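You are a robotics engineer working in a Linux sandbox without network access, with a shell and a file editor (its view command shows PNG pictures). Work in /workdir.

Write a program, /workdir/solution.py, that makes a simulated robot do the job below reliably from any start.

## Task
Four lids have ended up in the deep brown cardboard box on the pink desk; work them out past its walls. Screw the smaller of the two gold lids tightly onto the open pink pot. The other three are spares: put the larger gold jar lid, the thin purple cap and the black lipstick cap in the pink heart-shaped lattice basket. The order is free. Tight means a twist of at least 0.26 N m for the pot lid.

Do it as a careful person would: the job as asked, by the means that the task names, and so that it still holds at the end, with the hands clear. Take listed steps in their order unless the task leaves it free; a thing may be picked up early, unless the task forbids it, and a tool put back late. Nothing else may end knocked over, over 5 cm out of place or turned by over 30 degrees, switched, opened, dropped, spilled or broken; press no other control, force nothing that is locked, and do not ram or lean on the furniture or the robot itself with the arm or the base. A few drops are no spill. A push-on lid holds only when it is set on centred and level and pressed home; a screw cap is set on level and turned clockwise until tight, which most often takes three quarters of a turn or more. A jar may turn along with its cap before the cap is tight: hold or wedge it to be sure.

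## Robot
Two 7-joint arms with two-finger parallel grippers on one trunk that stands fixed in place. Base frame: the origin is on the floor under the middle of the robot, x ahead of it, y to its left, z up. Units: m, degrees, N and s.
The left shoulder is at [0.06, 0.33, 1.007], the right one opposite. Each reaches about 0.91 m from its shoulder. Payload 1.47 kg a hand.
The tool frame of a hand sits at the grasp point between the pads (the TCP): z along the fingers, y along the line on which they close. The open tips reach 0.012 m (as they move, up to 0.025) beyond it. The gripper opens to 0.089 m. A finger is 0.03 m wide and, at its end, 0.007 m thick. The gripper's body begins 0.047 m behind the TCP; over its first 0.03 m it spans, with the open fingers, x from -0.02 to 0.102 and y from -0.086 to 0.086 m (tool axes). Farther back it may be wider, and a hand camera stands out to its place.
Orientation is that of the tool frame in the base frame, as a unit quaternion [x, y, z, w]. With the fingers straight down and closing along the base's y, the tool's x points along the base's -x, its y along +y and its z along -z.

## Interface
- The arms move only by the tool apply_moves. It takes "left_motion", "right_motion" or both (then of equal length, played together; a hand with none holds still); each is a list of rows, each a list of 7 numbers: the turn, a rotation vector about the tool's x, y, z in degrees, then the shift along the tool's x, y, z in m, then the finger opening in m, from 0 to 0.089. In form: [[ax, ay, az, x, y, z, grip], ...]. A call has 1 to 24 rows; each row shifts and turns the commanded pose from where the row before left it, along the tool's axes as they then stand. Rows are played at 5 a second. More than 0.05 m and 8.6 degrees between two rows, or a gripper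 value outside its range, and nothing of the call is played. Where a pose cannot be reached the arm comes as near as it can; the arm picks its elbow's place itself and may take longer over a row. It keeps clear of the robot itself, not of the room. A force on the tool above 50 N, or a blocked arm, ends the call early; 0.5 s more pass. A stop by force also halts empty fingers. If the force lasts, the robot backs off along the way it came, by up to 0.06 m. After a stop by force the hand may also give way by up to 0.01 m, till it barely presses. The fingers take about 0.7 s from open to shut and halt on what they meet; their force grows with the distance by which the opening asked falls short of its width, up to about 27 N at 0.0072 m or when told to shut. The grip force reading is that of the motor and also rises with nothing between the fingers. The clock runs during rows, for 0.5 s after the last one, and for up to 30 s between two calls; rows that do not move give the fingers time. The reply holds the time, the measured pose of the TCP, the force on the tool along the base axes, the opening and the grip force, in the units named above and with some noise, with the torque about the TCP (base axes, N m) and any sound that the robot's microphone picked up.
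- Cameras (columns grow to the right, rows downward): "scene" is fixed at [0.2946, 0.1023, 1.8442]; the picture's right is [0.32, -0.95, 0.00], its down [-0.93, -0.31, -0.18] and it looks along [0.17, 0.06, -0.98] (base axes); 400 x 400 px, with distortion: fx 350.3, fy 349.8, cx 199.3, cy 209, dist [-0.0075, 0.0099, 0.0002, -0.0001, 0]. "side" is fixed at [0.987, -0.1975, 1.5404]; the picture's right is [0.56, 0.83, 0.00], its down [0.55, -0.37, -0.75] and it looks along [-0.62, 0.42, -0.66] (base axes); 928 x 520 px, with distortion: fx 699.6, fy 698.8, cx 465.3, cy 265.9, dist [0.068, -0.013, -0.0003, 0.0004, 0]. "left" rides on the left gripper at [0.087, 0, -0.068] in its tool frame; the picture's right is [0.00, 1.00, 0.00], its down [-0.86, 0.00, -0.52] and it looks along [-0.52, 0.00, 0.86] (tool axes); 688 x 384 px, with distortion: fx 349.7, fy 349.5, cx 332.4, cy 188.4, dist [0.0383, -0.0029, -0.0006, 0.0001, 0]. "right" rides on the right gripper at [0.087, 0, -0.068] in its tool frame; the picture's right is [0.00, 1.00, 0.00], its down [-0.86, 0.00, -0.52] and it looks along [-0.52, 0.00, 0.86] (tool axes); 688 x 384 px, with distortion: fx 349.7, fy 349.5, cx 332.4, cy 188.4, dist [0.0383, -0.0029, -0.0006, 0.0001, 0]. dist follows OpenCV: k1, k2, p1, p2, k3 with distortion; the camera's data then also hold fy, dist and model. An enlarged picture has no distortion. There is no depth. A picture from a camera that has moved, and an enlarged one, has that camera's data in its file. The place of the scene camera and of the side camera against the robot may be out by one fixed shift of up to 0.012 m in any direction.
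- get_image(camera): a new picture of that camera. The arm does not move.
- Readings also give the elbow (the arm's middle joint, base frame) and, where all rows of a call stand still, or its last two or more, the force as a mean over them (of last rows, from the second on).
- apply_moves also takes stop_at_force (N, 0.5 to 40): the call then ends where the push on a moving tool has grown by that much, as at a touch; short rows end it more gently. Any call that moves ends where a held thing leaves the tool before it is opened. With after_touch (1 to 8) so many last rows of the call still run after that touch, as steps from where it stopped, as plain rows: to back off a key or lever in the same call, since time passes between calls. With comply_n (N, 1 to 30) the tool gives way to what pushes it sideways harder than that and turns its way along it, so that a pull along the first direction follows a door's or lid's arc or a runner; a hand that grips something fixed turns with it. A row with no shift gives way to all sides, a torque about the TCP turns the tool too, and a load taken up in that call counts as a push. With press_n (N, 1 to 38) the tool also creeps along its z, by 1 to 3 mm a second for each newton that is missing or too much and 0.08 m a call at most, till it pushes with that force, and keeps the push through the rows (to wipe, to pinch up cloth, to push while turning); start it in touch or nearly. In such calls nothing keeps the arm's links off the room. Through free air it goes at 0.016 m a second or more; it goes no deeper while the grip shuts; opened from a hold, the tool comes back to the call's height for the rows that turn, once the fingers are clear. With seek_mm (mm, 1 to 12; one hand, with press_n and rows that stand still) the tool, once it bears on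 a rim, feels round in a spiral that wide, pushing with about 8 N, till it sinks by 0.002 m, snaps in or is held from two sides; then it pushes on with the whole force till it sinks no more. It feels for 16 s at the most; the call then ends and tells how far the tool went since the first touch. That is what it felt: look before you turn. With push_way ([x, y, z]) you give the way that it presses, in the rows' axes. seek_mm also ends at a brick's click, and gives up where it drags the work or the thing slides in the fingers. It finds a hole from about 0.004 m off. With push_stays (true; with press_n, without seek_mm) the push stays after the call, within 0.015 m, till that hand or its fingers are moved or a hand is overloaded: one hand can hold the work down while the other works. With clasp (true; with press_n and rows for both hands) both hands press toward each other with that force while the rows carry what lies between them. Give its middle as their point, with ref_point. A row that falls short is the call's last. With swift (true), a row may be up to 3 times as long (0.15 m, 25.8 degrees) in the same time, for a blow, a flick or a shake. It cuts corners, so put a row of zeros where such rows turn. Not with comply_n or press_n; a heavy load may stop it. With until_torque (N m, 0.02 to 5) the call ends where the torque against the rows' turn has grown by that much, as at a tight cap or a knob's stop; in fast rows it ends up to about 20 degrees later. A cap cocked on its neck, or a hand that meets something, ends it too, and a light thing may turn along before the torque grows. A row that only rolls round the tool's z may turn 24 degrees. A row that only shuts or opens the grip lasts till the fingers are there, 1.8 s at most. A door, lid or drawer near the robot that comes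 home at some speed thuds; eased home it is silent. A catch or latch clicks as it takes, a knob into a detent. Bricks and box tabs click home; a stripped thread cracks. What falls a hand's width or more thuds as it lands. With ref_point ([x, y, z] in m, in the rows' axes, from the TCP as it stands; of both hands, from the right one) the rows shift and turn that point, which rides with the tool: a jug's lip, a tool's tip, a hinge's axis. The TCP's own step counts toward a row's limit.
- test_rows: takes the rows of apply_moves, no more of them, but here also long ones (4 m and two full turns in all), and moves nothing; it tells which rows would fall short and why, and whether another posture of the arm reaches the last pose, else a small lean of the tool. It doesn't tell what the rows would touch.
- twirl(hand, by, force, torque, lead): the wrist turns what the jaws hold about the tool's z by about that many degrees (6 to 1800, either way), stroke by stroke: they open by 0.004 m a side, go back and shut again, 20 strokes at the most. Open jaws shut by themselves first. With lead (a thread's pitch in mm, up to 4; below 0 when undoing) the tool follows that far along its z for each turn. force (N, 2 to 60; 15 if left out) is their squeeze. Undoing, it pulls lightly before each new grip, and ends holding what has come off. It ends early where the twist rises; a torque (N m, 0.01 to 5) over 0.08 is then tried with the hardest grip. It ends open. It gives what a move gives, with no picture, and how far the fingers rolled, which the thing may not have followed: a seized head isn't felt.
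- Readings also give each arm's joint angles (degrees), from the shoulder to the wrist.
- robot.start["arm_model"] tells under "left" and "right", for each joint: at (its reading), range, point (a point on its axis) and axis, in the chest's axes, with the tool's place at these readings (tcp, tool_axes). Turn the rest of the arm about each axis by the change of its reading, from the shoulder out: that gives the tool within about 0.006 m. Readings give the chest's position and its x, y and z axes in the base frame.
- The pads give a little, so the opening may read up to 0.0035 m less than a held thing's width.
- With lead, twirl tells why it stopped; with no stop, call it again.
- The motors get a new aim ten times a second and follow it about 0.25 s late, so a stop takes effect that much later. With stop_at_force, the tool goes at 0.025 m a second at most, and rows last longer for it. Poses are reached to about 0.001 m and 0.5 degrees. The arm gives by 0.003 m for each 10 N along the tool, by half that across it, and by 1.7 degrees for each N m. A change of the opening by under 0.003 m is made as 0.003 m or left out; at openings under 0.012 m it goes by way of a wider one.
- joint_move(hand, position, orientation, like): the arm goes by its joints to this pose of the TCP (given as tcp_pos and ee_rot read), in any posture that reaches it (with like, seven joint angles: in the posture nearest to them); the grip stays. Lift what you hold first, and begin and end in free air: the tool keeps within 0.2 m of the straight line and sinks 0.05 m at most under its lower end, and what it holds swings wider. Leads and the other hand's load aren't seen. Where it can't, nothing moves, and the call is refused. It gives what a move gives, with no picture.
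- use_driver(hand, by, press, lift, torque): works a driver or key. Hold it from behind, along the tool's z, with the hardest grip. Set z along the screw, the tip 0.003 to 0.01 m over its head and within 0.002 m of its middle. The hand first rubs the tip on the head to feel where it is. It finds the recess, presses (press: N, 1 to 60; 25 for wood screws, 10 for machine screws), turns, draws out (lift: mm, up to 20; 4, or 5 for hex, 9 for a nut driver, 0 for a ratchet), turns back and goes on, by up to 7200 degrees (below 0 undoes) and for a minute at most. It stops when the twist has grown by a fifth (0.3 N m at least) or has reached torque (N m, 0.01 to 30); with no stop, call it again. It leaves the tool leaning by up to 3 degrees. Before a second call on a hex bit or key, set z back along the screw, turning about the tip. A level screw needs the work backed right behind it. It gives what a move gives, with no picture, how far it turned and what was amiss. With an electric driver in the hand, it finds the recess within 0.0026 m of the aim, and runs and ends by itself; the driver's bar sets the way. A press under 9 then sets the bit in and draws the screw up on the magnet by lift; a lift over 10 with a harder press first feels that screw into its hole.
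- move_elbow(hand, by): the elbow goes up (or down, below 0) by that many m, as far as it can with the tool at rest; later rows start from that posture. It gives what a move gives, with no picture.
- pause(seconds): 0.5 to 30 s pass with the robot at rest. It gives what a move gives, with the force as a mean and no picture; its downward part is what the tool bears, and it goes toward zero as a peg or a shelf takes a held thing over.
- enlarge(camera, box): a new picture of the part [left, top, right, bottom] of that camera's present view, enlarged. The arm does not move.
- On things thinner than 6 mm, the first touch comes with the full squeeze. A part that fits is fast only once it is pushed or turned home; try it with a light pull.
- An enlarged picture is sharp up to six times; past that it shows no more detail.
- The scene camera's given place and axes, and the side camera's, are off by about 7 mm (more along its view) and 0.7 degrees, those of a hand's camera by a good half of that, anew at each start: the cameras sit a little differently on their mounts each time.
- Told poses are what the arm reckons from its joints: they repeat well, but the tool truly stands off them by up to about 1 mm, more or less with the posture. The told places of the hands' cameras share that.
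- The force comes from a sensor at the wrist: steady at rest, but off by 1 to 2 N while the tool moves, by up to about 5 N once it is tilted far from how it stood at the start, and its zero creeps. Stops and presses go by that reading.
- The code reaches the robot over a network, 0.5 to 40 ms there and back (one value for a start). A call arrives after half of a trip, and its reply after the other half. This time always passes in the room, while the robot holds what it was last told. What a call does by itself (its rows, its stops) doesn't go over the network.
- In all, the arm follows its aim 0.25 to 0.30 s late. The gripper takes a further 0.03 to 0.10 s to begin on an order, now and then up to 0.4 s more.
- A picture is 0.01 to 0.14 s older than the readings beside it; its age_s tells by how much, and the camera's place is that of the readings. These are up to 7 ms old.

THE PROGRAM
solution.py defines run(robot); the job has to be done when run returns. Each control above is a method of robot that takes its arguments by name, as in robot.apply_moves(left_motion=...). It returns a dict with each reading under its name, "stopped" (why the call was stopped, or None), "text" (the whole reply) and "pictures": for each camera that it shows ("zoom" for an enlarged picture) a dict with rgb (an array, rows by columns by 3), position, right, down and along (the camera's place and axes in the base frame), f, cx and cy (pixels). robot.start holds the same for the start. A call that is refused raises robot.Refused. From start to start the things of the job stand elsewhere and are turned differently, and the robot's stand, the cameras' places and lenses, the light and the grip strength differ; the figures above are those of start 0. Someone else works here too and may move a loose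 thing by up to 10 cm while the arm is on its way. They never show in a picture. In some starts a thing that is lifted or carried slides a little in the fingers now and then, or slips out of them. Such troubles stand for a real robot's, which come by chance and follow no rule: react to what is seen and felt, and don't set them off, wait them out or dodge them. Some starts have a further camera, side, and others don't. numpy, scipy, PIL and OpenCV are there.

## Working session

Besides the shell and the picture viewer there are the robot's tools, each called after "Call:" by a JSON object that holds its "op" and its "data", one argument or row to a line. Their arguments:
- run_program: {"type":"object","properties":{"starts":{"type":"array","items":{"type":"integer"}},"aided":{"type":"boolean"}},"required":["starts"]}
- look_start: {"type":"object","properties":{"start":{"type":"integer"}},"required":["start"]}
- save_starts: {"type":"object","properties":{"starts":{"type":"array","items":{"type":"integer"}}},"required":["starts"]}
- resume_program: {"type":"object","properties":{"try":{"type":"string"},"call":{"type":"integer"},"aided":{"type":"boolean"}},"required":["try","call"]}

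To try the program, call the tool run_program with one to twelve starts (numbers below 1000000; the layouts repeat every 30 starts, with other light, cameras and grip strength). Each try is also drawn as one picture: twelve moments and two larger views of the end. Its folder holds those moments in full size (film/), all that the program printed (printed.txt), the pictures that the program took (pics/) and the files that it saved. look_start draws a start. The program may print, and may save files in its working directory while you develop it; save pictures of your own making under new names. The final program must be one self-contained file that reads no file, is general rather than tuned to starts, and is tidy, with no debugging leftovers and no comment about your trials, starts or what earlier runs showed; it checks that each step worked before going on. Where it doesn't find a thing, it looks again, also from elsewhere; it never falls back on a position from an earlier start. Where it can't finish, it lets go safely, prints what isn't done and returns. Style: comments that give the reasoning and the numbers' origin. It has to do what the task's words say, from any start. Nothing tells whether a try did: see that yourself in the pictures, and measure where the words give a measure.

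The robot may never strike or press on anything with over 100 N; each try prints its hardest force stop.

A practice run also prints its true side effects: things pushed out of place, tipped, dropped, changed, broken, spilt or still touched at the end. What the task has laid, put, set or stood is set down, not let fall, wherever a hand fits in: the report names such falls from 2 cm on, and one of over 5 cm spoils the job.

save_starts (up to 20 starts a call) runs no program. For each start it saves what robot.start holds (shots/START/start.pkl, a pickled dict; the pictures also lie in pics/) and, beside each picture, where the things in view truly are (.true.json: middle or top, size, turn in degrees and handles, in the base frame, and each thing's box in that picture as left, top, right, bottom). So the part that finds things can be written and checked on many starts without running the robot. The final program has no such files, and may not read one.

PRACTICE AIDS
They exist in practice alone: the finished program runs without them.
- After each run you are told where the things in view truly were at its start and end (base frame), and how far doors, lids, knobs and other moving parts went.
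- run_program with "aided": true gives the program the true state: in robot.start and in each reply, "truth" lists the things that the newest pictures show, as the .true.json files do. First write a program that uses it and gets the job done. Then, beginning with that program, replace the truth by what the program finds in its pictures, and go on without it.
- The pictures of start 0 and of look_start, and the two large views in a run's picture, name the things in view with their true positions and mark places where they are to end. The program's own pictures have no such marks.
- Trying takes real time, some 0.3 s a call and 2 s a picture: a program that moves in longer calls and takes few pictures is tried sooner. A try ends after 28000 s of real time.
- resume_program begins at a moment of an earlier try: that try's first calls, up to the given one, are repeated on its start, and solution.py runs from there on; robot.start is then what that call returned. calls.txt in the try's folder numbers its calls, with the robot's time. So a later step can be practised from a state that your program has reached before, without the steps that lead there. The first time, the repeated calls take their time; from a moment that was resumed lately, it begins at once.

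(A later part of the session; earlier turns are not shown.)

```bash
cd /workdir; cat dev/src/40_arm.py dev/src/50_desk.py
```

```text
# ---------------------------------------------------------------------------- one arm

MAX_ROWS = 24
TOUCH = 3.0  # N: just over the 1 to 2 N by which the force reading is off while the tool moves
# The hand camera in the tool frame: its place, and its right, down and viewing axes as columns.
CAMERA_PLACE = np.array([0.087, 0.0, -0.068])
CAMERA_AXES = np.array([[0.0, -0.856, -0.517], [1.0, 0.0, 0.0], [0.0, -0.517, 0.856]])


class Setback(Exception):
    """A step did not work out. The hands are made safe, and it is tried again from a new look."""


class Impasse(Setback):
    """Trying again would not help."""


@dataclass
class Hold:
    """A thing in the fingers, with its centre and its axes in the tool frame."""

    thing: Cylinder
    offset: np.ndarray
    axes: np.ndarray
    width: float
    origin: tuple = None  # the tool pose at which it was taken

    def shape(self):
        return self.offset + self.thing.surface() @ self.axes.T


def blend(start, goal, spin, step, step_degrees):
    """Poses along a straight line. The tool's z swings over directly, which keeps the wrist within reach,
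    while the hand spins round it by `spin`, which may be the long way."""
    (pos_a, rot_a), (pos_b, rot_b) = start, goal
    swing = swing_between(rot_a, rot_b)
    angle = np.hypot(spin, np.degrees(np.linalg.norm(swing)))
    count = int(max(np.linalg.norm(pos_b - pos_a) / step, angle / step_degrees)) + 1
    return [(pos_a + s * (pos_b - pos_a), Rotation.from_rotvec(s * swing).as_matrix() @ rot_a @ turn(Z, s * spin))
            for s in np.arange(1, count + 1) / count]


class Arm:
    def __init__(self, robot, readings, name):
        self.robot, self.readings, self.name = robot, readings, name
        model = robot.start["arm_model"][name]
        joints, along = np.array(model["point"]), np.array(model["tool_axes"][2])
        self.shoulder = joints[0] + robot.start["chest position"]
        self.span = np.linalg.norm(joints[3] - joints[0]) + np.linalg.norm(joints[5] - joints[3])
        self.wrist_back = (model["tcp"] - joints[5]) @ along
        self.wrist_aside = np.linalg.norm(np.cross(model["tcp"] - joints[5], along))
        self.roll_sign = np.sign(model["axis"][6] @ along)
        self.grip = FULL_OPENING
        self.hold = None
        self.mount, self.cast = np.zeros(6), None  # its camera's errors of place and of colour
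        self.failed = []  # tool poses that proved blocked or out of reach

    def read(self, what):
        return np.array(self.readings[f"{self.name}_{what}"])

    @property
    def pos(self):
        return self.read("tcp_pos")

    @property
    def rot(self):
        return Rotation.from_quat(self.read("ee_rot")).as_matrix()

    def stretch(self, pos, rot):
        """By how much a tool pose takes the arm nearer than 2 cm to its full length."""
        along = rot[..., 2]
        wrist = pos - self.wrist_back * along - self.shoulder
        needed = np.hypot(np.linalg.norm(np.cross(wrist, along), axis=-1) - self.wrist_aside, (wrist * along).sum(-1))
        return np.maximum(needed - self.span + 0.02, 0)

    def reaches(self, point):
        """Whether the upright hand can take something there."""
        return self.stretch(point + 0.02 * Z, FINGERS_DOWN) < 0.015

    def above(self, pos, rot, height):
        """The place at this height over a tool pose, drawn in toward the shoulder if it is out of reach."""
        high = at_height(pos, max(height, pos[2]))
        return high - 1.2 * self.stretch(high, rot) * heading(bearing(high - self.shoulder))

    def strain(self, pos, rot):
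        """What speaks against a tool pose: a stretched arm, a last joint near its end, a like pose that has failed."""
        stretch, roll = self.stretch(pos, rot), self.roll(pos, rot)
        strain = (25 * stretch**2 + 10 * np.maximum(stretch - 0.012, 0)
                  + 0.00002 * np.maximum(np.abs(roll) - 110, 0) + 0.0002 * np.maximum(roll - 180, 0))
        for old_pos, old_rot in self.failed:
            strain = strain + 0.01 * (apart(pos, old_pos) < 0.02) * np.maximum(1 - angle_between(rot, old_rot) / 30, 0)
        return strain

    def rows(self, poses):
        rows = []
        for (pos_a, rot_a), (pos_b, rot_b) in zip([(self.pos, self.rot)] + poses, poses):
            spin = Rotation.from_matrix(rot_a.T @ rot_b).as_rotvec(degrees=True)
            rows.append([*spin.tolist(), *(rot_a.T @ (pos_b - pos_a)).tolist(), float(self.grip)])
        return rows

    def still(self, count):
        return [[0.0] * 6 + [float(self.grip)]] * count

    def play(self, rows, **options):
        """Tells whether a stop that was asked for ended the rows; any other stop is a setback."""
        for first in range(0, len(rows), MAX_ROWS):
            self.readings.update(self.robot.apply_moves(**{self.name + "_motion": rows[first:first + MAX_ROWS]}, **options))
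            self.check_hold()
            if "asked" in (self.readings["stopped"] or ""):
                return True
            if self.readings["stopped"]:
                raise Setback(self.readings["stopped"])
        return False

    def grips(self, width):
        """The pads give by up to 3.5 mm."""
        return -0.005 < self.read("gripper_width") - width < 0.003

    def check_hold(self):
        if self.hold:
            thing = self.hold.thing
            thing.centre = self.pos + self.rot @ self.hold.offset
            if not self.grips(self.hold.width):
                self.hold = None
                raise Setback(f"the {thing.name} slipped out of the fingers")

        self.grip, self.hold = opening, None
        self.play(self.still(3))

    def glide(self, pos, rot=None, step=0.03, **options):
        """A short straight move."""
        rot = self.rot if rot is None else rot
        poses = blend((self.pos, self.rot), (pos, rot), spin_between(self.rot, rot), step, 8.0)
        return self.play(self.rows(poses) + self.still(2), **options)

    def roll(self, pos, rot):
        """About what the last joint reads at a pose: 0 with the camera on the hand's far side."""
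        return 25 + wrap(self.roll_sign * (bearing(pos - self.shoulder) - bearing(rot[..., 1]) - 90) - 25)

    def legs(self, stops):
        """(start, goal, spin) for each stop. Past 150 degrees either way the arm spares its last joint by
        swinging the elbow: inward at the upper end, outward and into the room at the lower one. So each
        turn goes the way round that keeps the joint between -155 and 205 degrees."""
        start, joint = (self.pos, self.rot), self.read("joint angles")[6]
        legs, roll = [], joint + wrap(self.roll(*start) - joint)
        for goal in stops:
            spin, new_roll = spin_between(start[1], goal[1]), self.roll(*goal)
            sweep = wrap(bearing(goal[0] - self.shoulder) - bearing(start[0] - self.shoulder))
            if abs(spin) > 1:
                spin += 360 * round((self.roll_sign * (new_roll - roll) - sweep - spin) / 360)
            legs.append((start, goal, spin))
            start, roll = goal, roll + self.roll_sign * (sweep + spin)
        return legs

    def raise_elbow(self):
        self.readings.update(self.robot.move_elbow(hand=self.name, by=0.15))

    def travel(self, pos, rot, height, then=()):
        """Go up to `height`, over and down to a pose, if the arm can also go on from there to the poses `then`.
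        Tells whether it could."""
        elbow = self.read("elbow") - self.shoulder
        outward = elbow @ heading(bearing(self.pos - self.shoulder) + 90) * np.sign(self.shoulder[1])
        if outward > 0.1 or elbow[2] < 0.05:  # turns of the hand let the elbow drift
            self.raise_elbow()
        stops = [(self.above(self.pos, self.rot, height), self.rot)] if self.pos[2] < height - 0.003 else []
        stops += [(self.above(pos, rot, height), rot)] * bool(pos[2] < height - 0.003) + [(pos, rot)]
        legs = self.legs(stops + list(then))
        trial = self.rows([pose for leg in legs for pose in blend(*leg, 1.0, 60.0)])
        if self.robot.test_rows(**{self.name + "_motion": trial}).get(self.name + " hand would fall short"):
            return False
        self.play(self.rows([pose for leg in legs[:len(stops)] for pose in blend(*leg, 0.04, 8.0)]) + self.still(1))
        return np.linalg.norm(self.pos - pos) < 0.006

    def park(self):
        """High in front of its own shoulder, where it is out of the other arm's way and off the desk."""
        place = self.shoulder + [0.28, 0.0, 0.19]
        if np.linalg.norm(self.pos - place) > 0.01:
            self.travel(place, hand_rotation(180), self.shoulder[2])

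    def look(self):
        """A picture without the parts that the fingers and what they hold cover."""
        picture = Picture(self.robot.get_image(camera=self.name)["pictures"][self.name], self.cast).correct(self.mount)
        finger = finger_shape(round(float(self.read("gripper_width")), 3))
        for shape in [finger, finger * [1, -1, 1]] + ([self.hold.shape()] if self.hold else []):
            picture.hide(self.pos + shape @ self.rot.T)
        return picture

    def view(self, target, distance, height, side=0.0, slant=0.0):
        """A picture with the target in its middle, or None if that is out of reach. The camera rides on the
        hand's far side, which leans the wrist toward the robot; for a far target it leans further.
        A load hides the picture's lower half, so then the target is put in the middle of the upper one."""
        out = bearing(target - self.shoulder)
        for back in (0, 10, 20, 30, 40):
            axes = turn(heading(out - 90), back) @ turn(Z, out + side) @ turn(Y, slant) @ np.c_[-Y, -X, -Z]
            rot = Rotation.from_matrix(axes @ turn(X, -14 * bool(self.hold)) @ CAMERA_AXES.T).as_matrix()
            pos = target - distance * axes[:, 2] - rot @ CAMERA_PLACE
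            pos[2] = max(pos[2], height - 0.02)
            if self.strain(pos, rot) < 0.015 and self.travel(pos, rot, height):
                return self.look()
        return None
# ---------------------------------------------------------------------------- what is on the desk

SEEN = 0.5          # true outlines score 0.55 to 0.95, chance ones up to 0.45
CLEAR = 0.7         # no wrong pose of the right thing scores this much from above
BOX_SEEN = 0.4      # its outline runs past things of like colour, and scores less
BASKET_SEEN = 0.3   # its true edges score 0.35 to 0.55, chance ones up to 0.25
STILL_THERE = 0.6   # this share of those scores is enough at the very place where a thing was before
SEAT_DEPTH = 0.007  # the lid drops this far over the pot's neck before the threads meet


class DeskTop:
    """The desk as the first pictures show it. As an obstacle it stands for the other things on it. Their height
    is a guess, so the hand keeps off them by choice, but never gives up because of them."""

    STEP, CELLS = 0.005, 241

    def __init__(self, pictures, box):
        foot = box.centre - box.length / 2 * Z
        points = level_grid(foot, self.STEP * (self.CELLS // 2), self.STEP)
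        self.origin, self.top = points[0], foot[2] + 0.035
        pictures = [picture.split(np.vstack([box.rim(), box.rim() - box.length * Z]))[1] for picture in pictures]
        bare = coloured(pictures, "desk", points, 0.08) | (box.inset(points) > -0.02)
        parts, _ = ndimage.label(ndimage.binary_closing(bare.reshape(self.CELLS, -1), np.ones((3, 3))))  # over its trim line
        bare = parts == parts[self.CELLS // 2, self.CELLS // 2]
        self.extent = cv2.fillConvexPoly(np.zeros(bare.shape), cv2.convexHull(cv2.findNonZero(bare.astype(np.uint8))), 1)
        self.distances = (ndimage.distance_transform_edt(bare) - ndimage.distance_transform_edt(~bare)) * self.STEP

    def lookup(self, table, points):
        cells = (points - self.origin)[..., 1::-1].reshape(-1, 2) / self.STEP
        return ndimage.map_coordinates(table, cells.T, order=1).reshape(points.shape[:-1])

    def bears(self, points):
        return self.lookup(self.extent, points) > 0.5

    def free(self, points):
        """The level distance from the nearest edge or other thing; below zero on one."""
        return self.lookup(self.distances, points)

    def gap(self, points):
        gap = outside(self.free(points), points[..., 2] - self.top)
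        return np.maximum(gap, 0.03 * gap)


class Desk:
    """Where things are, kept up to date from the hands' cameras."""

    def __init__(self, robot):
        self.robot, self.readings = robot, dict(robot.start)
        self.arms = [Arm(robot, self.readings, name) for name in ("left", "right")]
        self.box, self.basket = Box(), Basket()
        self.pot = Cylinder("pot", "white", 0.060, 0.044, coloured_width=0.047)
        self.pot_lid = Cylinder("pot lid", "gold", 0.061, 0.014)
        self.jar_lid = Cylinder("jar lid", "gold", 0.082, 0.014)
        self.caps = [Cylinder("lipstick cap", "black", 0.022, 0.042), Cylinder("purple cap", "purple", 0.016, 0.059)]
        self.things = [self.box, self.basket, self.pot, self.pot_lid, self.jar_lid, *self.caps]
        self.top = self.level = None  # the desk top's map and its z
        self.lid_on_pot = False

    @property
    def clear_height(self):
        """A TCP height from which fingers and load pass over all that stands on the desk."""
        return self.level + 0.23

    def other(self, arm):
        return self.arms[arm is self.arms[0]]

    def nearest(self, point):
        return min(self.arms, key=lambda arm: apart(arm.shoulder, point))

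    @property
    def basket_arm(self):
        return self.arms[0] if self.basket.centre is None else self.nearest(self.basket.centre)

    def known(self, *but):
        return [thing for thing in self.things if thing.axes is not None and thing not in but]

    def round(self, thing):
        """What is in the way of a hand at this thing."""
        on_bare_desk = self.box.inset(thing.centre) < 0 < self.top.free(thing.centre)
        others = [Walls(other, thing.centre) if isinstance(other, Container) else other for other in self.known(thing)]
        return others + [self.top] * bool(on_bare_desk)

    def felt(self, thing, height):
        """A touch a little off the expected height corrects the desk's level; further up, the thing lies on something."""
        on_floor = height < 0.005
        self.level += height * on_floor
        for moved in self.known() if on_floor else [thing]:
            moved.centre = moved.centre + height * Z

    def bare_place(self):
        """The middle of a patch of plain desk that both arms can reach."""
        points = level_grid(at_height(self.box.centre, self.level), 0.3, 0.005)
        free = [-thing.inset(points) if isinstance(thing, Container) else thing.gap(points) for thing in self.known()]
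        free = np.minimum(np.min(np.array(free) - 0.02, axis=0), self.top.free(points)).clip(max=0.07)
        return points[np.argmax(free - sum(arm.stretch(points + 0.03 * Z, FINGERS_DOWN) for arm in self.arms) / 2)]

    def places(self, thing, middle, reach):
        """Points round `middle` on whatever would bear the thing there."""
        points = level_grid(at_height(middle, self.level), reach, 0.004)
        for base in self.known(thing):
            if isinstance(base, Container):
                points[base.inset(points) > 0, 2] += base.FLOOR
            elif base is self.pot or base.flat and base.radius > thing.radius and thing is not self.pot:
                points[apart(points, base.centre) < base.radius, 2] = base.top - SEAT_DEPTH * (base is self.pot)
        if thing is self.pot_lid and self.lid_on_pot:  # the two may have been moved together
            return np.vstack([points, points[points[:, 2] == self.level] + (self.pot.length - SEAT_DEPTH) * Z])
        return points

    def settle(self, thing, axes):
        """Note where a thing that was let go comes to rest: on its end or its side, on what lies under it."""
        upright = thing.flat or abs(axes[2, 2]) > 0.7
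        rise = thing.length / 2 if upright else thing.radius
        put(thing, np.r_[self.places(thing, thing.centre, 0)[-1] + rise * Z, bearing(axes[:, 2]), 90 * (not upright)])

    def patch_of_other(self, picture, thing, place):
        """Other things have black patches too, but not with the desk or the box all round them."""
        if thing.colour != "black" or self.basket.axes is not None and self.basket.inset(place) > 0:
            return False
        ring = place + np.multiply.outer([0.03, 0.038, 0.046], heading(np.arange(0, 360, 10)))
        return (coloured([picture], "desk", ring, 0.08) | coloured([picture], "brown", ring, 0.2)).mean() < 0.85

    def spot(self, picture, thing, middle, reach):
        """The best pose of a lid, a cap or the pot, and its score. What is in the box only shows through its top."""
        through, rest = picture.split(self.box.rim())
        pose, score = None, 0.0
        if thing.axes is not None:
            pose, score = spot_again([through if self.box.inset(thing.centre) > 0 else rest], thing)
            if score > CLEAR:
                return pose, score
            if score > SEEN * STILL_THERE:
                middle, reach = thing.centre, 0.04
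        places = self.places(thing, middle, reach)
        fresh = spot_cylinder([through], thing, places[self.box.inset(places) > 0])
        places = places[(self.box.inset(places) < 0) & self.top.bears(places)]
        while fresh[1] <= SEEN:
            fresh = spot_cylinder([rest], thing, places)
            if fresh[1] <= SEEN or not self.patch_of_other(picture, thing, fresh[0][:3]):
                break
            places, fresh = places[apart(places, fresh[0]) > 0.04], (None, 0.0)
        return fresh if fresh[1] > max(SEEN, score + 0.05) else (pose, score)

    def see(self, picture, thing, middle, reach):
        """Look for a thing within `reach` of a point, and note its place if it shows."""
        if thing is self.basket:
            needed, (pose, score) = BASKET_SEEN, spot_basket([picture], thing, at_height(middle, self.level), reach)
        elif thing is self.box:
            middles = level_grid(at_height(middle, self.level + thing.length / 2), reach, 0.015)
            needed, (pose, score) = BOX_SEEN, spot_box([picture], thing, middles, [0.008, 0.008, 0, 4, 0], 0.0002)
        else:
            needed, (pose, score) = SEEN, self.spot(picture, thing, middle, reach)
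        if score <= needed:  # if it is partly hidden, the older place is the better one
            return score > needed * STILL_THERE and thing.axes is not None and apart(pose, thing.centre) < 0.007
        put(thing, pose)
        if thing is self.pot_lid:
            self.lid_on_pot = pose[2] > self.level + self.pot.length - SEAT_DEPTH
            if self.lid_on_pot:
                put(self.pot, np.r_[pose[:2], self.level + self.pot.length / 2, 0, 0])
        return True

    def view(self, arm, target, distance=0.28, **angles):
        self.other(arm).park()
        return arm.view(at_height(target, self.level + 0.045), distance, self.clear_height, **angles)

    def survey(self):
        """Find the box, measure each hand camera's errors over it, and take a first look at everything."""
        pictures = [Picture(data) for data in self.robot.start["pictures"].values()]
        box_pose = self.find_box(pictures)
        put(self.box, box_pose)
        self.level = box_pose[2] - self.box.length / 2
        views = [picture for arm in self.arms for picture in self.calibrate(arm)]
        box_pose, _ = climb(functools.partial(outline_score, views, self.box), box_pose, [0.008, 0.008, 0.008, 4, 0])
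        put(self.box, box_pose)
        self.level = box_pose[2] - self.box.length / 2
        self.top = DeskTop(views, self.box)
        for thing in (self.jar_lid, self.pot_lid, *self.caps, self.pot):
            reach = 0.4 if thing is self.pot else 0.12
            pose, score = best_of([self.spot(picture, thing, self.box.centre, reach) for picture in views])
            if score > SEEN:
                put(thing, pose)

    def find_box(self, pictures):
        """Anywhere in front of the robot, at any usual table height; the arms may be hiding it at first."""
        middles = np.vstack([level_grid(np.array([0.6, 0, z]), 0.6, 0.025) for z in np.arange(0.66, 1.0, 0.04)])
        for _ in range(3):
            pose, score = spot_box(pictures, self.box, middles, [0.016, 0.016, 0.016, 8, 0], 0.004)
            if score > 0.28:
                return pose
            for arm in self.arms:
                arm.park()
            pictures = [Picture(self.robot.get_image(camera=name)["pictures"][name]) for name in self.robot.start["pictures"]]
        raise Setback("no camera shows the box")

    def calibrate(self, arm):
        """Views of one patch from many sides fix most of the mount's error, views of other patches the rest."""
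        aside = 0.1 * np.sign(arm.shoulder[1]) * Y
        patch = self.box.centre + aside
        views = [self.view(arm, self.box.centre)]
        views += [self.view(arm, patch, 0.34, side=side, slant=slant)
                  for side, slant in ((-70, -15), (-70, 25), (0, 0), (70, 25), (70, -15))]
        views = [picture for picture in views + [self.view(arm, patch + aside - 0.1 * X, 0.3)] if picture]
        if len(views) < 4:
            raise Setback(f"the {arm.name} camera cannot be brought over the desk")
        arm.cast = np.median([picture.cast for picture in views], axis=0)
        arm.mount = mounting_error(views, at_height(patch, self.level))
        for picture in views:
            picture.cast = arm.cast
            picture.correct(arm.mount)
        return views

    def look_for(self, arm, thing, looks):
        """Try (arm, place, distance, side, slant) looks until the thing shows; note its neighbours' places too."""
        for looker, place, distance, side, slant in looks:
            picture = self.view(looker, place, distance, side=side, slant=slant)
            if picture is None:
                continue
            if thing is not self.box and apart(self.box.centre, place) < 0.16:
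                self.see(picture, self.box, self.box.centre, 0.12)
            if not self.see(picture, thing, place, 0.3):
                continue
            if distance > 0.3 or apart(thing.centre, place) > 0.05:  # only believed if it also shows from right above
                place, thing.axes = thing.centre, None
                picture = self.view(arm, place) or self.view(self.other(arm), place) or picture
                if not self.see(picture, thing, place, 0.04):
                    continue
            for other in self.known(thing, self.box):
                if apart(other.centre, place) < 0.16 and not (other is self.pot and self.lid_on_pot):
                    self.see(picture, other, other.centre, 0.12)
            return True
        return False

    def revisit(self, arm, thing):
        """Look at a thing's last place from above; glare or a wall may hide it, so then from two other sides."""
        return self.look_for(arm, thing, [(arm, thing.centre, 0.28, side, slant) for side, slant in ((0, 0), (70, 20), (-70, 20))])

    def locate(self, arm, thing):
        """Look at a thing, and search the desk for it if it is gone."""
        if thing.centre is not None and self.revisit(arm, thing):
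            return
        thing.axes = None
        places = [] if thing is self.basket else [base.centre for base in self.known() if isinstance(base, Container)]
        places += [self.box.centre + [x, y, 0] for y in (0.25, 0, -0.2) for x in (0.12, -0.12)]
        if not self.look_for(arm, thing, [(self.nearest(place), place, 0.36, side, slant)
                                          for side, slant in ((0, 0), (60, 20)) for place in places]):
            raise Impasse(f"the {thing.name} is not to be seen on the desk")
```

```bash
cd /workdir; cat dev/lg.py dev/pm.py dev/debug_tail.py; python3 dev/lg.py 022 3 'DROP' s 70
```

```text
import sys,glob,re
# lg.py RUN START [from-regex] [mode]: mode s = no moves except stops
d=glob.glob(f'/workdir/runs/{int(sys.argv[1]):03d}_start{sys.argv[2]}')[0];L=open(d+'/log.txt').read().split('\n')
pat=sys.argv[3] if len(sys.argv)>3 else '> stow';mode=sys.argv[4] if len(sys.argv)>4 else 's';n=int(sys.argv[5]) if len(sys.argv)>5 else 999
i=next((k for k,l in enumerate(L) if re.search(pat,l)),0);out=[]
for l in L[i:]:
    if ' image ' in l: continue
    if mode!='a':
        if l.startswith('  #') and not re.search('STOP|test|REFUSED|move_|sound|heard',l): continue
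        m=re.search(r'see .* score ([\d.]+) (ERR \[(.*?)\])?',l)
        if m and float(m[1])>.5 and (not m[2] or max(abs(float(x)) for x in m[3].split()[:2])<2.05): continue
        if re.match('> (hover|take|let_go|locate)',l): continue
    l=re.sub(r'stopped in row \d+ \(\w+ hand\): ','',l).replace("the force on the tool changed by as much as was asked",'touch');l=re.sub('; the commanded.*','',l)
    l=re.sub(r"\{'stop_at_force': (.*?)\}",r'sf',l);l=re.sub(r' +',' ',l).replace(', ',',')
    if mode!='a': l=re.sub(r' T\[.*?\]','',l)
    out.append(l[:200])
print('\n'.join(out[:n]))
import sys,glob,re,cv2,numpy as np,os
# pm.py RUN START n1 n2 ... : montage of the pictures of these calls
def files(d):
    out={}
    calls=[(int(m[1]),m[2]) for m in re.finditer(r'#(\d+) image (\w+)',open(d+'/log.txt').read())]
    for cam in set(c for _,c in calls):
        fs=sorted([f for f in glob.glob(f'{d}/pics/*_{cam}.png') if not os.path.basename(f).startswith('000')],key=lambda f:int(os.path.basename(f).split('_')[0]))
        out.update(zip([n for n,c in calls if c==cam],fs))
    return out
if __name__=='__main__':
    d=glob.glob(f'/workdir/runs/{int(sys.argv[1]):03d}_start{sys.argv[2]}')[0];F=files(d);ims=[]
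    for n in map(int,sys.argv[3:]):
        n=min(k for k in F if k>=n);im=cv2.resize(cv2.imread(F[n]),(688,384));cv2.putText(im,str(n),(5,20),0,.7,(0,255,0),2);ims.append(im)
    if len(ims)%2 and len(ims)>1: ims.append(0*ims[0])
    cv2.imwrite('/workdir/dev/m.png',ims[0] if len(ims)==1 else np.vstack([np.hstack(ims[i:i+2]) for i in range(0,len(ims),2)]))


# ======== development logging only
import time as _time, traceback as _tb, pickle as _pickle
np.set_printoptions(suppress=True, linewidth=220, precision=4)
_LOG = []; _TRUTH = {}; _STATE = {}
_NAMES = {'pot': 'rose balm pot', 'purple cap': 'marker cap', 'basket': 'lattice basket', 'box': 'open mailing box'}
def _log(*a):
    with open('log.txt', 'a') as f: f.write(' '.join(map(str, a)) + '\n')
def _ang(rot):
    y = rot[:, 1]; yaw = bearing(y) - 90; r = (turn(Z, yaw) @ FINGERS_DOWN).T @ rot
    return np.round([yaw % 360, np.degrees(np.arctan2(r[0, 2], r[0, 0])), np.degrees(np.arcsin(np.clip(y[2], -1, 1)))])
def _true(thing):
    t = _TRUTH.get(_NAMES.get(thing.name, thing.name))
    return None if t is None else (np.array(t.get('centre', t.get('top'))), t.get('tilt'), t.get('yaw'))
class _Proxy:
    def __init__(s, r): s._r = r; s.start = r.start; s.Refused = r.Refused; s.n = 0
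    def __getattr__(s, name):
        f = getattr(s._r, name)
        def call(**k):
            s.n += 1
            try: r = f(**k)
            except s.Refused as e: _log(f'  #{s.n} {name} REFUSED {e}'); raise
            if name == 'get_image':
                _TRUTH.clear(); _TRUTH.update({t['name']: t for t in r.get('truth', [])}); _log(f'  #{s.n} image', k['camera'])
            elif name == 'test_rows':
                for h in ('left', 'right'):
                    if r.get(h + ' hand would fall short'): _log(f'  #{s.n} test {h}', str(r[h + ' hand would fall short'])[:160])
            else:
                h = k.get('hand') or ('left' if 'left_motion' in k else 'right')
                o = {a: (np.round(b, 2) if a == 'push_way' else b) for a, b in k.items() if 'motion' not in a and a != 'hand'}
                snd = [l for l in r['text'].split('\n') if 'sound' in l or 'heard' in l]
                held = ''
                for a in _STATE['job'].desk.arms:
                    t = a.hold and {t['name']: t for t in r.get('truth', [])}.get(_NAMES.get(a.hold.thing.name, a.hold.thing.name))
                    if t and a.name == h:
                        rot = Rotation.from_quat(r[h + '_ee_rot']).as_matrix()
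                        held = f"H{np.round(((np.array(t['centre']) - r[h + '_tcp_pos']) @ rot - a.hold.offset) * 1000, 1)}/{t['tilt']}/{np.degrees(np.arccos(min(1, abs((rot @ a.hold.axes)[2, 2])))):.0f}"
                _log(f"  #{s.n} t{r['time']} {name[:5]} {h[0]} n{len(k.get(h + '_motion', []))} {o or ''} p{r[h + '_tcp_pos']} a{_ang(Rotation.from_quat(r[h + '_ee_rot']).as_matrix())} F{r[h + '_wrist_force']} T{r[h + '_wrist_torque']} w{r[h + '_gripper_width']} g{r[h + '_gripper_force']} J7 {r[h + '_joint angles'][6]} e{np.round(r[h + '_elbow'], 2)}", held, ('STOP ' + r['stopped'][:130]) if r['stopped'] else '', snd or '')
            return r
        return call
def _wrap(owner, name, after):
    f = owner[name] if isinstance(owner, dict) else getattr(owner, name)
    def g(*a, **k):
        if after is None: _log('>', name, *[getattr(x, 'name', '') for x in a]); return f(*a, **k)
        r = f(*a, **k); after(r, *a, **k); return r
    if isinstance(owner, dict): owner[name] = g
    else: setattr(owner, name, g)
def _spot(r, pictures, thing, *a):
    pose, score = r; t = _true(thing)
    _log('   see', thing.name, None if pose is None else np.round(pose, 4), f'score {score:.2f}', '' if t is None or pose is None else f'ERR {np.round((pose[:3] - t[0]) * 1000, 1)} tilt {t[1]} yaw {t[2]}')
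for _n in ('spot_cylinder', 'spot_again', 'spot_basket', 'spot_box'): _wrap(globals(), _n, _spot)
def _plan(name):
    def after(r, *a, **k):
        for p in (r if isinstance(r, tuple) else [r]):
            if isinstance(p, Plan): _log('   ', name, p.pos, _ang(p.rot), f'room {p.room:.4f} w{p.width}', [(q.pos, _ang(q.rot)) for q in p.way] if isinstance(p.way, list) else p.way)
            elif p is not None and np.ndim(p) == 1: _log('   ', name, p)
    return after
for _n in [n for n in list(globals()) if n.startswith('plan_')]: _wrap(globals(), _n, _plan(_n))
_wrap(globals(), 'mounting_error', lambda r, *a: _log('   mount', r))
_wrap(Desk, 'felt', lambda r, s, t, c: _log(f'   level {c:+.4f} -> {s.level:.4f}'))
_wrap(Job, 'twist', lambda r, *a: _log(f'   TWIST {r:.3f}'))
_wrap(Desk, 'survey', lambda r, s: _log(f'   level {s.level:.4f}', s.box.centre))
for _n in [n for n, f in vars(Job).items() if callable(f) and n not in ('__init__', 'go', 'withdraw', 'attempt', 'feel_down')]: _wrap(Job, _n, None)
_wrap(Desk, 'locate', None)
_init = Job.__init__
def _job_init(s, robot): _init(s, robot); _STATE['job'] = s; _STATE['robot'] = robot
Job.__init__ = _job_init
def _dump(r, arm, at_held=False):
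    d = _STATE['job'].desk; h = arm.hold
    with open('looks.pkl', 'ab') as f:
        _pickle.dump(dict(n=_STATE['robot'].n, arm=arm.name, pos=arm.pos, rot=arm.rot, width=float(arm.read('gripper_width')), mount=arm.mount, cast=arm.cast,
                          at_held=at_held, hold=h and (h.thing.name, h.offset, h.axes, h.width), truth=dict(_TRUTH), level=d.level, lid_on_pot=d.lid_on_pot,
                          things={t.name: (t.centre, t.axes) for t in d.things}), f)
_wrap(Arm, 'look', _dump)
_print = print
def print(*a):
    import sys
    _print(*[str(x)[:150] for x in a]); _log('!!', *a)
    if sys.exc_info()[0] and not issubclass(sys.exc_info()[0], Setback): _log(_tb.format_exc()); _print(_tb.format_exc()[-400:])
_run = run
def run(robot):
    p = _Proxy(robot); t0 = _time.process_time()
    try: _run(p)
    except Exception: _log(_tb.format_exc()); _print(_tb.format_exc()[-700:])
    _log('cpu', round(_time.process_time() - t0))
> DROP lipstick cap 2 25
 #155 t265.1 apply l n11 p[0.5008,0.0692,0.945] a[193. -0. -0.] F[-0.1,0.1,0.2] w0.0 g16.9 J7 38.9 e[0.13 0.26 1.29] H[-13.6 23.8 114.7]/0/0 ['heard: thud']
!! put the lipstick cap in the basket: the lipstick cap slipped out of the fingers
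> make_safe 
> stow lipstick cap
 see lipstick cap [0.4904 0.042 0.799 0. 0. ] score 0.91 ERR [-2.6 -1. -1. ] tilt 0 yaw -76.0
 see pot None score 0.00 
 see pot lid [ 0.5479 -0.0399 0.785 0. 0. ] score 0.80 ERR [-2.1 0.1 -1. ] tilt 0 yaw -90.0
> pick left lipstick cap 
 plan_grasp [0.4904 0.042 0.83 ] [143. -0. 0.] room 0.0120 w0.022 [0. 0. 0.]
 plan_grasp [0.4904 0.042 0.83 ] [143. -0. 0.] room 0.0120 w0.022 [0. 0. 0.]
 see lipstick cap [0.4914 0.0415 0.799 0. 0. ] score 0.49 ERR [-1.6 -1.5 -1. ] tilt 0 yaw -76.0
 see lipstick cap [ 0.4789 0.0609 0.789 81.75 90. ] score 0.60 ERR [-14.1 17.9 -11. ] tilt 0 yaw -76.0
 see box [ 0.5177 0.0196 0.819 -0.125 0. ] score 0.90 ERR [-2.3 -0.4 -1. ] tilt 0 yaw -90.0
 see lipstick cap [ 0.4851 0.0534 0.789 95.25 90. ] score 0.00 ERR [ -7.9 10.4 -11. ] tilt 0 yaw -76.0
 see lipstick cap [0.4909 0.0421 0.799 0. 0. ] score 0.90 ERR [-2.1 -0.9 -1. ] tilt 0 yaw -76.0
 see pot lid [ 0.5476 -0.0401 0.785 0. 0. ] score 0.78 ERR [-2.4 -0.1 -1. ] tilt 0 yaw -90.0
 see purple cap [0.4727 0.0796 0.8075 0. 0. ] score 0.99 ERR [-2.3 -0.4 -0.5] tilt 0 yaw -90.0
 plan_grasp [0.4909 0.0421 0.83 ] [145. -0. 0.] room 0.0120 w0.022 [0. 0. 0.]
 see lipstick cap [0.4914 0.0415 0.799 0. 0. ] score 0.47 ERR [-1.6 -1.5 -1. ] tilt 0 yaw -76.0
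 see lipstick cap [ 0.4786 0.0618 0.789 85.5 90. ] score 0.58 ERR [-14.4 18.8 -11. ] tilt 0 yaw -76.0
 plan_stowing [0.6165 0.4152 0.8309] [345. -0. -0.] room 0.0045 w0.0 None
> DROP lipstick cap 5 27
 #175 t294.1 apply l n14 p[0.5216,0.132,0.953] a[193. -0. 0.] F[-0.4,0.1,0.3] w0.0 g17.5 J7 28.4 e[0.12 0.26 1.29] H[-46.4 25.5 131.3]/90/0 ['heard: thud']
!! put the lipstick cap in the basket: the lipstick cap slipped out of the fingers
> make_safe 
> stow lipstick cap
 see box [0.5179 0.0196 0.819 0.0625 0. ] score 0.79 ERR [-2.1 -0.4 -1. ] tilt 0 yaw -90.0
 see lipstick cap [ 0.4776 0.0931 0.789 7.125 90. ] score 0.57 ERR [-4.4 -2.9 -1. ] tilt 90 yaw -95.0
 #180 t300.0 move_ l n0 {'by': 0.15} p[0.4852,0.1468,0.9958] a[156. 31. -0.] F[-0.2,0.2,0.3] w0.0888 g0.0 J7 12.1 e[0.03 0.39 1.3 ] 
 see pot [0.3674 0.0303 0.796 0. 0. ] score 0.47 ERR [ 0.4 0.3 -1. ] tilt 0 yaw -108.0
 see pot None score 0.00 
 see pot [0.3673 0.0303 0.796 0. 0. ] score 0.47 ERR [ 0.3 0.3 -1. ] tilt 0 yaw -108.0
 see pot lid [ 0.5475 -0.0398 0.785 0. 0. ] score 0.78 ERR [-2.5 0.2 -1. ] tilt 0 yaw -90.0
 see jar lid [0.5508 0.0799 0.785 0. 0. ] score 0.85 ERR [-2.2 -0.1 -1. ] tilt 180 yaw 29.0
 see purple cap [0.4726 0.0751 0.8075 0. 0. ] score 0.00 ERR [-2.4 -0.9 -0.5] tilt 0 yaw -89.0
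 see purple cap [0.4726 0.0751 0.8075 0. 0. ] score 0.92 ERR [-2.4 -0.9 -0.5] tilt 0 yaw -89.0
> pick left lipstick cap 
 plan_grasp [0.481 0.0986 0.8081] [74. 15. 0.] room -0.0118 w0.042 [-0. 0. 0.]
 plan_grasp [0.4928 0.0943 0.8073] [74. 11. 0.] room -0.0064 w0.042 [ 0.012 -0.0035 -0. ]
> slide left lipstick cap 
 plan_grasp [0.4928 0.0943 0.8073] [74. 11. 0.] room -0.0064 w0.042 [ 0.012 -0.0035 -0. ]
 plan_slide [0.4906 0.1033 0.8244] [74. -1. 0.] room 0.0079 w0.0 [ 0.0166 -0.0049 -0. ]
 see lipstick cap [ 0.4816 0.0943 0.789 161.5 90. ] score 0.38 ERR [-0.4 -1.7 -1. ] tilt 90 yaw -95.0
 see lipstick cap [ 0.4984 0.081 0.789 92.625 90. ] score 0.55 ERR [ 16.4 -15. -1. ] tilt 90 yaw -95.0
 see lipstick cap [ 0.502 0.0821 0.789 92.625 90. ] score 0.37 ERR [ 20. -13.9 -1. ] tilt 90 yaw -95.0
 see pot [0.3677 0.0321 0.796 0. 0. ] score 0.40 ERR [ 0.7 2.1 -1. ] tilt 0 yaw -108.0
 see pot None score 0.00 
 see pot [0.3671 0.0324 0.796 0. 0. ] score 0.39 ERR [ 0.1 2.4 -1. ] tilt 0 yaw -108.0
 see pot lid [ 0.5477 -0.0401 0.785 0. 0. ] score 0.79 ERR [-2.3 -0.1 -1. ] tilt 0 yaw -90.0
 see purple cap [0.4728 0.0751 0.8075 0. 0. ] score 0.85 ERR [-2.2 -0.9 -0.5] tilt 0 yaw -89.0
 plan_grasp [0.4955 0.1021 0.8063] [77. 6. 0.] room -0.0068 w0.042 [ 0.0126 -0.0028 0. ]
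 plan_slide [0.4913 0.1036 0.8243] [77. -0. 1.] room 0.0079 w0.0 [ 0.0174 -0.0039 0. ]
 see lipstick cap [ 0.4814 0.096 0.789 -20. 90. ] score 0.44 ERR [-0.6 -0. -1. ] tilt 90 yaw -95.0
 see lipstick cap [ 0.4817 0.0819 0.789 40.125 90. ] score 0.58 ERR [ -0.3 -14.1 -1. ] tilt 90 yaw -95.0
 #195 t331.2 apply l n12 sf p[0.492,0.1032,0.8238] a[77. -0. 1.] F[-0.3,0.3,0.8] w0.0 g14.7 J7 -85.8 e[0.15 0.23 1.27] STOP touch
 see lipstick cap [ 0.49 0.0916 0.789 -4. 90. ] score 0.59 ERR [-8. -0.4 -1. ] tilt 90 yaw -97.0
 see lipstick cap [ 0.4969 0.0894 0.789 2.25 90. ] score 0.63 ERR [-1.1 -2.6 -1. ] tilt 90 yaw -97.0
 see pot [0.3704 0.0313 0.796 0. 0. ] score 0.20 ERR [ 3.4 1.3 -1. ] tilt 0 yaw -108.0
 see pot None score 0.00 
 see pot [0.3544 0.0818 0.796 0. 0. ] score 0.22 ERR [-12.6 51.8 -1. ] tilt 0 yaw -108.0
 see pot lid [ 0.5567 -0.0463 0.785 0. 0. ] score 0.00 ERR [-2.3 -0.3 -1. ] tilt 0 yaw -93.0
 see pot lid [ 0.5567 -0.0463 0.785 0. 0. ] score 0.78 ERR [-2.3 -0.3 -1. ] tilt 0 yaw -93.0
 see jar lid [0.5462 0.0831 0.785 0. 0. ] score 0.00 ERR [-21.8 9.1 -1. ] tilt 180 yaw 26.0
 see jar lid [0.5656 0.0736 0.785 0. 0. ] score 0.88 ERR [-2.4 -0.4 -1. ] tilt 180 yaw 26.0
 see purple cap [0.4873 0.0702 0.8075 0. 0. ] score 0.00 ERR [-1.7 -2.8 -0.5] tilt 0 yaw -91.0
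 see purple cap [0.4873 0.0702 0.8075 0. 0. ] score 0.93 ERR [-1.7 -2.8 -0.5] tilt 0 yaw -91.0
 plan_grasp [0.5145 0.0899 0.806 ] [176. -0. 0.] room -0.0175 w0.022 [ 0. -0. 0.]
 plan_grasp [0.5176 0.092 0.8047] [266. -0. 0.] room -0.0049 w0.042 [ 0.0275 -0.0019 0. ]
> slide left lipstick cap 
```

View /workdir/runs/022_start3/film.png

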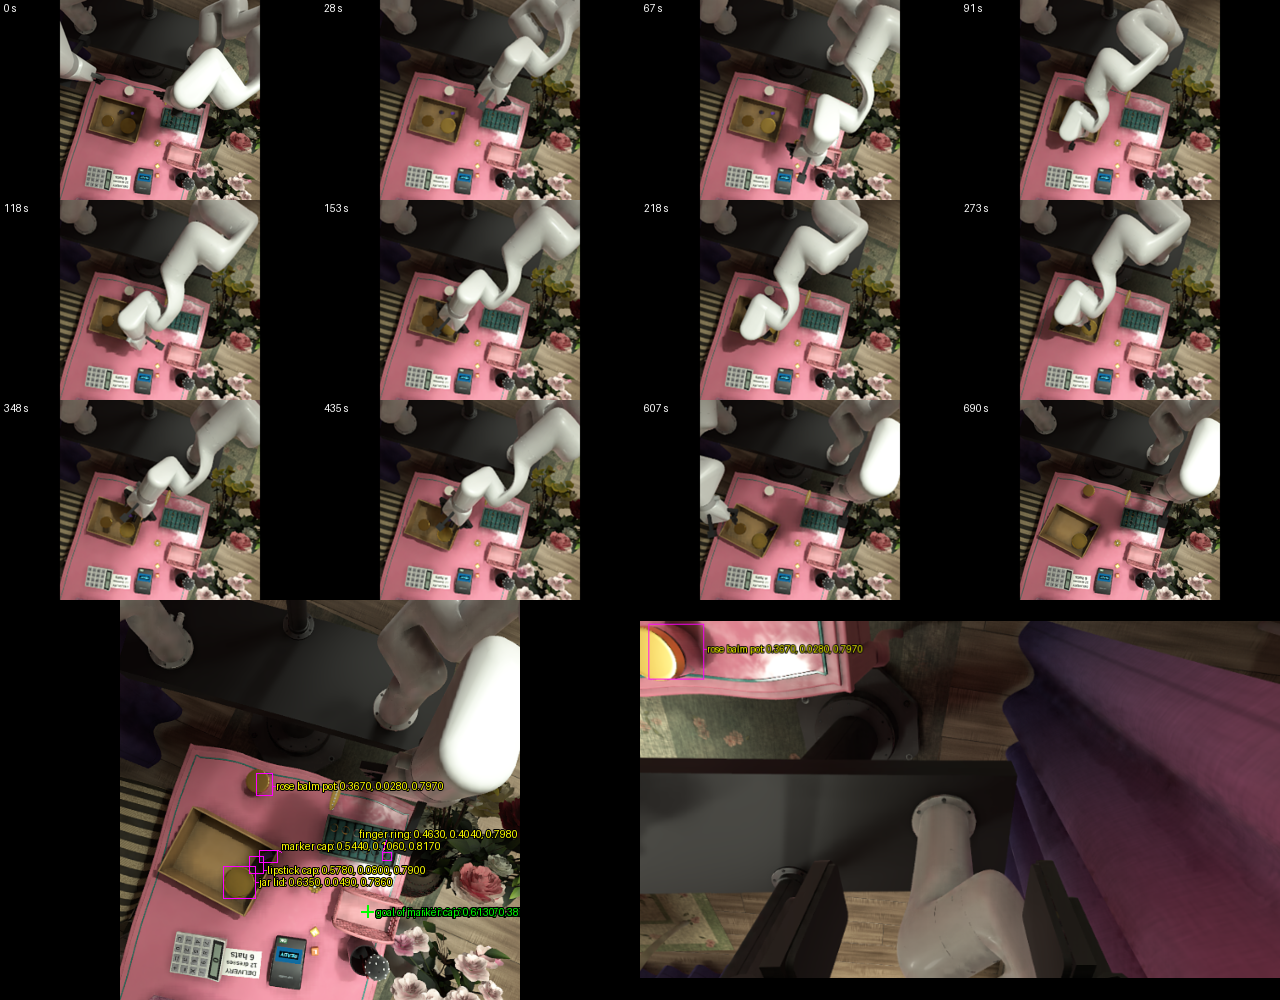

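```bash
cd /workdir; python3 dev/lg.py 022 3 'stow +jar' a 75 | grep -v ' see ' | cut -c1-210
```

```text
> stow jar lid
> locate left basket
 #50 t63.5 apply r n7 p[0.3406,-0.33,1.1971] a[180. 0. 0.] F[-0.1,0.2,-0.1] T[-0.03,-0.02,0.0] w0.0888 g0.1 J7 -24.7 e[-0.01 -0.2 1.26] 
 #52 t65.9 apply l n9 p[0.6006,0.2765,1.074] a[174. 31. -0.] F[0.0,0.1,0.6] T[-0.02,0.02,-0.01] w0.0888 g0.0 J7 7.3 e[0.07 0.36 1.3 ] 
 #55 t68.5 apply l n6 p[0.573,0.3817,0.9946] a[186. 31. -0.] F[0.0,-0.2,0.5] T[0.03,0.02,0.03] w0.0888 g0.0 J7 12.8 e[0.06 0.37 1.3 ] 
> locate left jar lid
 #58 t72.1 apply l n11 p[0.5085,0.088,0.9949] a[151. 31. -0.] F[-0.1,-0.1,0.4] T[0.03,0.01,0.03] w0.0888 g0.0 J7 7.9 e[0.07 0.35 1.3 ] 
> pick left jar lid 
 plan_grasp [0.5459 0.0707 0.8004] [211. 30. 0.] room 0.0031 w0.082 [0. 0. 0.]
 plan_grasp [0.5578 0.0548 0.8006] [200. 32. 0.] room 0.0092 w0.082 [ 0.0123 -0.015 0. ]
> slide left jar lid 
> hover left jar lid 
 plan_grasp [0.5578 0.0548 0.8006] [200. 32. 0.] room 0.0092 w0.082 [ 0.0123 -0.015 0. ]
 plan_slide [0.5389 0.0685 0.8149] [174. 0. 0.] room 0.0120 w0.0 [ 0.0171 -0.0208 0. ]
 #61 t79.0 apply l n10 p[0.5386,0.0685,0.9126] a[174. 0. 0.] F[-0.2,0.0,0.6] T[0.0,-0.04,0.02] w0.0888 g0.0 J7 17.2 e[0.17 0.24 1.27] 
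 #63 t81.0 apply l n3 p[0.5387,0.0683,0.9126] a[174. 0. 0.] F[-0.2,-0.4,0.3] T[0.07,-0.03,0.01] w0.0 g17.2 J7 17.2 e[0.17 0.24 1.27] 
 #64 t85.4 apply l n5 sf p[0.539,0.0688,0.827] a[175. 0. 0.] F[-0.3,0.1,0.4] T[-0.01,-0.06,0.02] w0.0 g17.2 J7 14.1 e[0.19 0.21 1.25] 
 #65 t87.5 apply l n12 sf p[0.5391,0.0688,0.8166] a[175. 0. 0.] F[-0.6,0.1,1.1] T[0.04,-0.04,0.01] w0.0 g14.4 J7 13.8 e[0.19 0.21 1.25] STOP touch
 level +0.0017 -> 0.7743
 #66 t88.7 apply l n3 {'press_n': 6,'push_way': array([-0.,-0.,1.])} p[0.5393,0.0686,0.8165] a[175. 0. 0.] F[-2.5,1.1,6.3] T[0.06,0.04,0.0] w0.0 g14.9 J7 13.7 e[0.19 0.21 1.25] 
 #67 t90.9 apply l n8 {'press_n': 6,'push_way': array([-0.,-0.,1.])} p[0.5564,0.048,0.8165] a[175. -0. -0.] F[-1.4,2.1,6.1] T[0.05,0.05,0.0] w0.0 g14.6 J7 14.9 e[0.2 0.2 1.23] 
 #68 t92.6 apply l n6 p[0.5557,0.0478,0.9123] a[175. -0. -0.] F[-0.1,-0.2,0.4] T[0.04,-0.02,0.01] w0.0 g17.2 J7 17.7 e[0.18 0.22 1.26] 
 #69 t94.4 apply l n3 p[0.5557,0.0477,0.9123] a[175. -0. -0.] F[-0.1,-0.3,0.4] T[0.06,-0.02,0.01] w0.0888 g0.0 J7 17.7 e[0.18 0.22 1.26] 
> locate left jar lid
 #71 t97.0 apply l n10 p[0.5215,0.0734,0.9966] a[151. 31. 0.] F[0.0,-0.1,0.5] T[0.06,0.02,0.03] w0.0888 g0.1 J7 4.5 e[0.08 0.34 1.3 ] 
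 plan_grasp [0.5589 0.0534 0.8023] [201. 32. 0.] room 0.0085 w0.082 [0. 0. 0.]
> hover left jar lid 
 plan_grasp [0.5589 0.0534 0.8023] [201. 32. 0.] room 0.0085 w0.082 [0. 0. 0.]
 #74 t101.9 apply l n12 p[0.5586,0.054,0.9145] a[201. 32. -0.] F[-0.2,-0.2,0.4] T[0.02,-0.02,0.04] w0.0888 g0.1 J7 85.5 e[0.14 0.25 1.28] 
 #76 t103.1 apply l n3 p[0.5586,0.0539,0.9149] a[201. 32. -0.] F[-0.2,0.0,0.4] T[-0.01,-0.01,0.02] w0.0888 g0.0 J7 85.5 e[0.14 0.25 1.28] 
 #77 t108.3 apply l n6 sf p[0.5605,0.053,0.8085] a[201. 32. -0.] F[-0.3,-0.1,0.7] T[-0.01,0.0,0.03] w0.0888 g0.0 J7 97.4 e[0.18 0.2 1.25] 
 #78 t110.5 apply l n11 sf p[0.56,0.0528,0.7967] a[201. 32. -0.] F[-0.3,0.0,0.6] T[0.01,-0.03,0.02] w0.0888 g0.1 J7 99.2 e[0.18 0.2 1.24] STOP touch
 level -0.0003 -> 0.7740
 #79 t111.6 apply l n3 p[0.5593,0.0535,0.8017] a[201. 32. 0.] F[-0.2,-0.2,0.3] T[0.02,-0.04,0.03] w0.0888 g0.1 J7 97.8 e[0.18 0.2 1.25] 
> take left jar lid 
 #80 t113.0 apply l n3 p[0.5593,0.0535,0.8017] a[201. 32. 0.] F[0.0,0.0,0.4] T[0.0,-0.02,0.02] w0.0816 g20.8 J7 97.8 e[0.18 0.2 1.25] 
 #81 t114.7 apply l n6 p[0.559,0.0535,0.9143] a[201. 32. 0.] F[-0.2,-0.1,0.4] T[0.02,-0.01,0.02] w0.0816 g21.3 J7 85.1 e[0.14 0.25 1.28] H[ 1.9 0. -0.4]/0/0 
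> hover left basket 
 plan_stowing [0.6015 0.397 0.8309] [360. -1. 11.] room 0.0029 w0.0 None
 #83 t117.6 apply l n22 p[0.5744,0.1755,0.9594] a[255. 16. 17.] F[0.0,0.3,-0.2] T[-0.02,-0.03,0.0] w0.0 g16.4 J7 114.0 e[0.13 0.3 1.3 ] H[-128.1 -45.9 122.2]/180/23 STOP the held thing left the tool
!! put the jar lid in the basket: the jar lid slipped out of the fingers
> make_safe 
 #84 t119.4 apply l n3 p[0.5742,0.1754,0.9592] a[255. 15. 17.] F[0.0,0.1,0.2] T[-0.02,-0.01,0.01] w0.0888 g0.1 J7 114.1 e[0.13 0.3 1.3 ] 
> stow jar lid
> locate left jar lid
 #86 t123.1 apply l n16 p[0.5394,0.1788,0.9954] a[163. 31. -0.] F[-0.1,0.1,0.5] T[0.0,-0.02,0.02] w0.0888 g0.1 J7 12.7 e[0.06 0.37 1.3 ] 
 #89 t125.1 apply l n6 p[0.5166,0.0976,0.9965] a[153. 31. -0.] F[0.0,0.1,0.3] T[0.02,0.0,0.02] w0.0888 g0.0 J7 9.5 e[0.07 0.36 1.3 ] 
> pick left jar lid 
 plan_grasp [0.5538 0.0805 0.8021] [221. 33. 0.] room 0.0011 w0.082 [0. 0. 0.]
 plan_grasp [0.5577 0.0557 0.802 ] [201. 32. 0.] room 0.0089 w0.082 [ 0.0031 -0.0242 0. ]
> slide left jar lid 
```

```bash
cd /workdir; for s in 3 7 13 10; do echo == $s; grep -nE 'DROP|slipped|thud' runs/022_start$s/log.txt | sed -E 's/ +/ /g; s/F\[.*J7//' | cut -c1-220; done
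```

```text
== 3
195:!! put the jar lid in the basket: the jar lid slipped out of the fingers
357:> DROP lipstick cap 2 25
358: #155 t265.1 apply l n11 p[0.5008, 0.0692, 0.945] a[193. -0. -0.]  38.9 e[0.13 0.26 1.29] H[-13.6 23.8 114.7]/0/0 ['heard: thud']
359:!! put the lipstick cap in the basket: the lipstick cap slipped out of the fingers
405:> DROP lipstick cap 5 27
406: #175 t294.1 apply l n14 p[0.5216, 0.132, 0.953] a[193. -0. 0.]  28.4 e[0.12 0.26 1.29] H[-46.4 25.5 131.3]/90/0 ['heard: thud']
407:!! put the lipstick cap in the basket: the lipstick cap slipped out of the fingers
736:> DROP purple cap 2 27
738:!! put the purple cap in the basket: the purple cap slipped out of the fingers
883: #350 t648.0 apply r n6 p[0.5779, -0.0547, 0.9154] a[294. 0. -0.]  -105.4 e[ 0.17 -0.16 1.22] H[ -1. -3.4 113. ]/0/0 STOP stopped in row 6 (right hand): the held thing left the tool; the commanded pose is now the mea
884:!! screw the lid onto the pot: the pot lid slipped out of the fingers
== 7
195:> DROP jar lid 4 22
197:!! put the jar lid in the basket: the jar lid slipped out of the fingers
360:> DROP lipstick cap 7 21
362:!! put the lipstick cap in the basket: the lipstick cap slipped out of the fingers
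831:> DROP purple cap 1 22
832: #334 t608.9 apply l n10 p[0.4936, 0.1154, 0.9592] a[202. 0. -0.]  48.9 e[0.12 0.3 1.3 ] H[ -2.5 2.2 111.4]/0/0 ['heard: thud']
833:!! put the purple cap in the basket: the purple cap slipped out of the fingers
933:> DROP pot lid 4 9
935:!! screw the lid onto the pot: the pot lid slipped out of the fingers
== 13
190: #83 t115.6 apply l n22 p[0.6181, 0.0684, 0.9474] a[228. 24. 10.]  89.3 e[0.16 0.21 1.26] H[-122.6 -32.1 100.1]/0/12 STOP stopped in row 5 (left hand): the held thing left the tool; the commanded pose is now the meas
191:!! put the jar lid in the basket: the jar lid slipped out of the fingers
287:> DROP lipstick cap 4 28
288: #137 t212.7 apply l n13 p[0.5618, 0.0326, 0.9528] a[193. 0. -0.]  39.1 e[0.19 0.22 1.25] H[-13.5 19.8 120.9]/0/1 ['heard: thud']
289:!! put the lipstick cap in the basket: the lipstick cap slipped out of the fingers
319:> DROP lipstick cap 8 26
321:!! put the lipstick cap in the basket: the lipstick cap slipped out of the fingers
583:> DROP purple cap 7 28
584: #261 t446.4 apply l n16 p[0.5994, 0.1673, 0.9537] a[208. -3. -10.]  42.2 e[0.22 0.24 1.24] H[ 2.7 37.5 141.5]/90/79 ['heard: thud']
585:!! put the purple cap in the basket: the purple cap slipped out of the fingers
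809: #368 t668.5 apply r n10 p[0.6789, -0.192, 0.9981] a[193. 31. -0.]  -30.3 e[ 0.15 -0.19 1.26] ['heard: thud, thud, thud']
== 10
325: #164 t287.0 apply r n11 p[0.5512, 0.1107, 0.9149] a[168. 0. 0.]  61.9 e[ 0.26 -0.2 1.19] H[-87.4 7.9 138.6]/165/0 STOP stopped in row 11 (right hand): the held thing left the tool; the commanded pose is now the meas
326:!! put the lipstick cap in the basket: the lipstick cap slipped out of the fingers
328: #165 t288.8 apply r n3 p[0.5515, 0.1104, 0.9153] a[168. 0. 0.]  61.9 e[ 0.26 -0.2 1.19] ['heard: thud']
```

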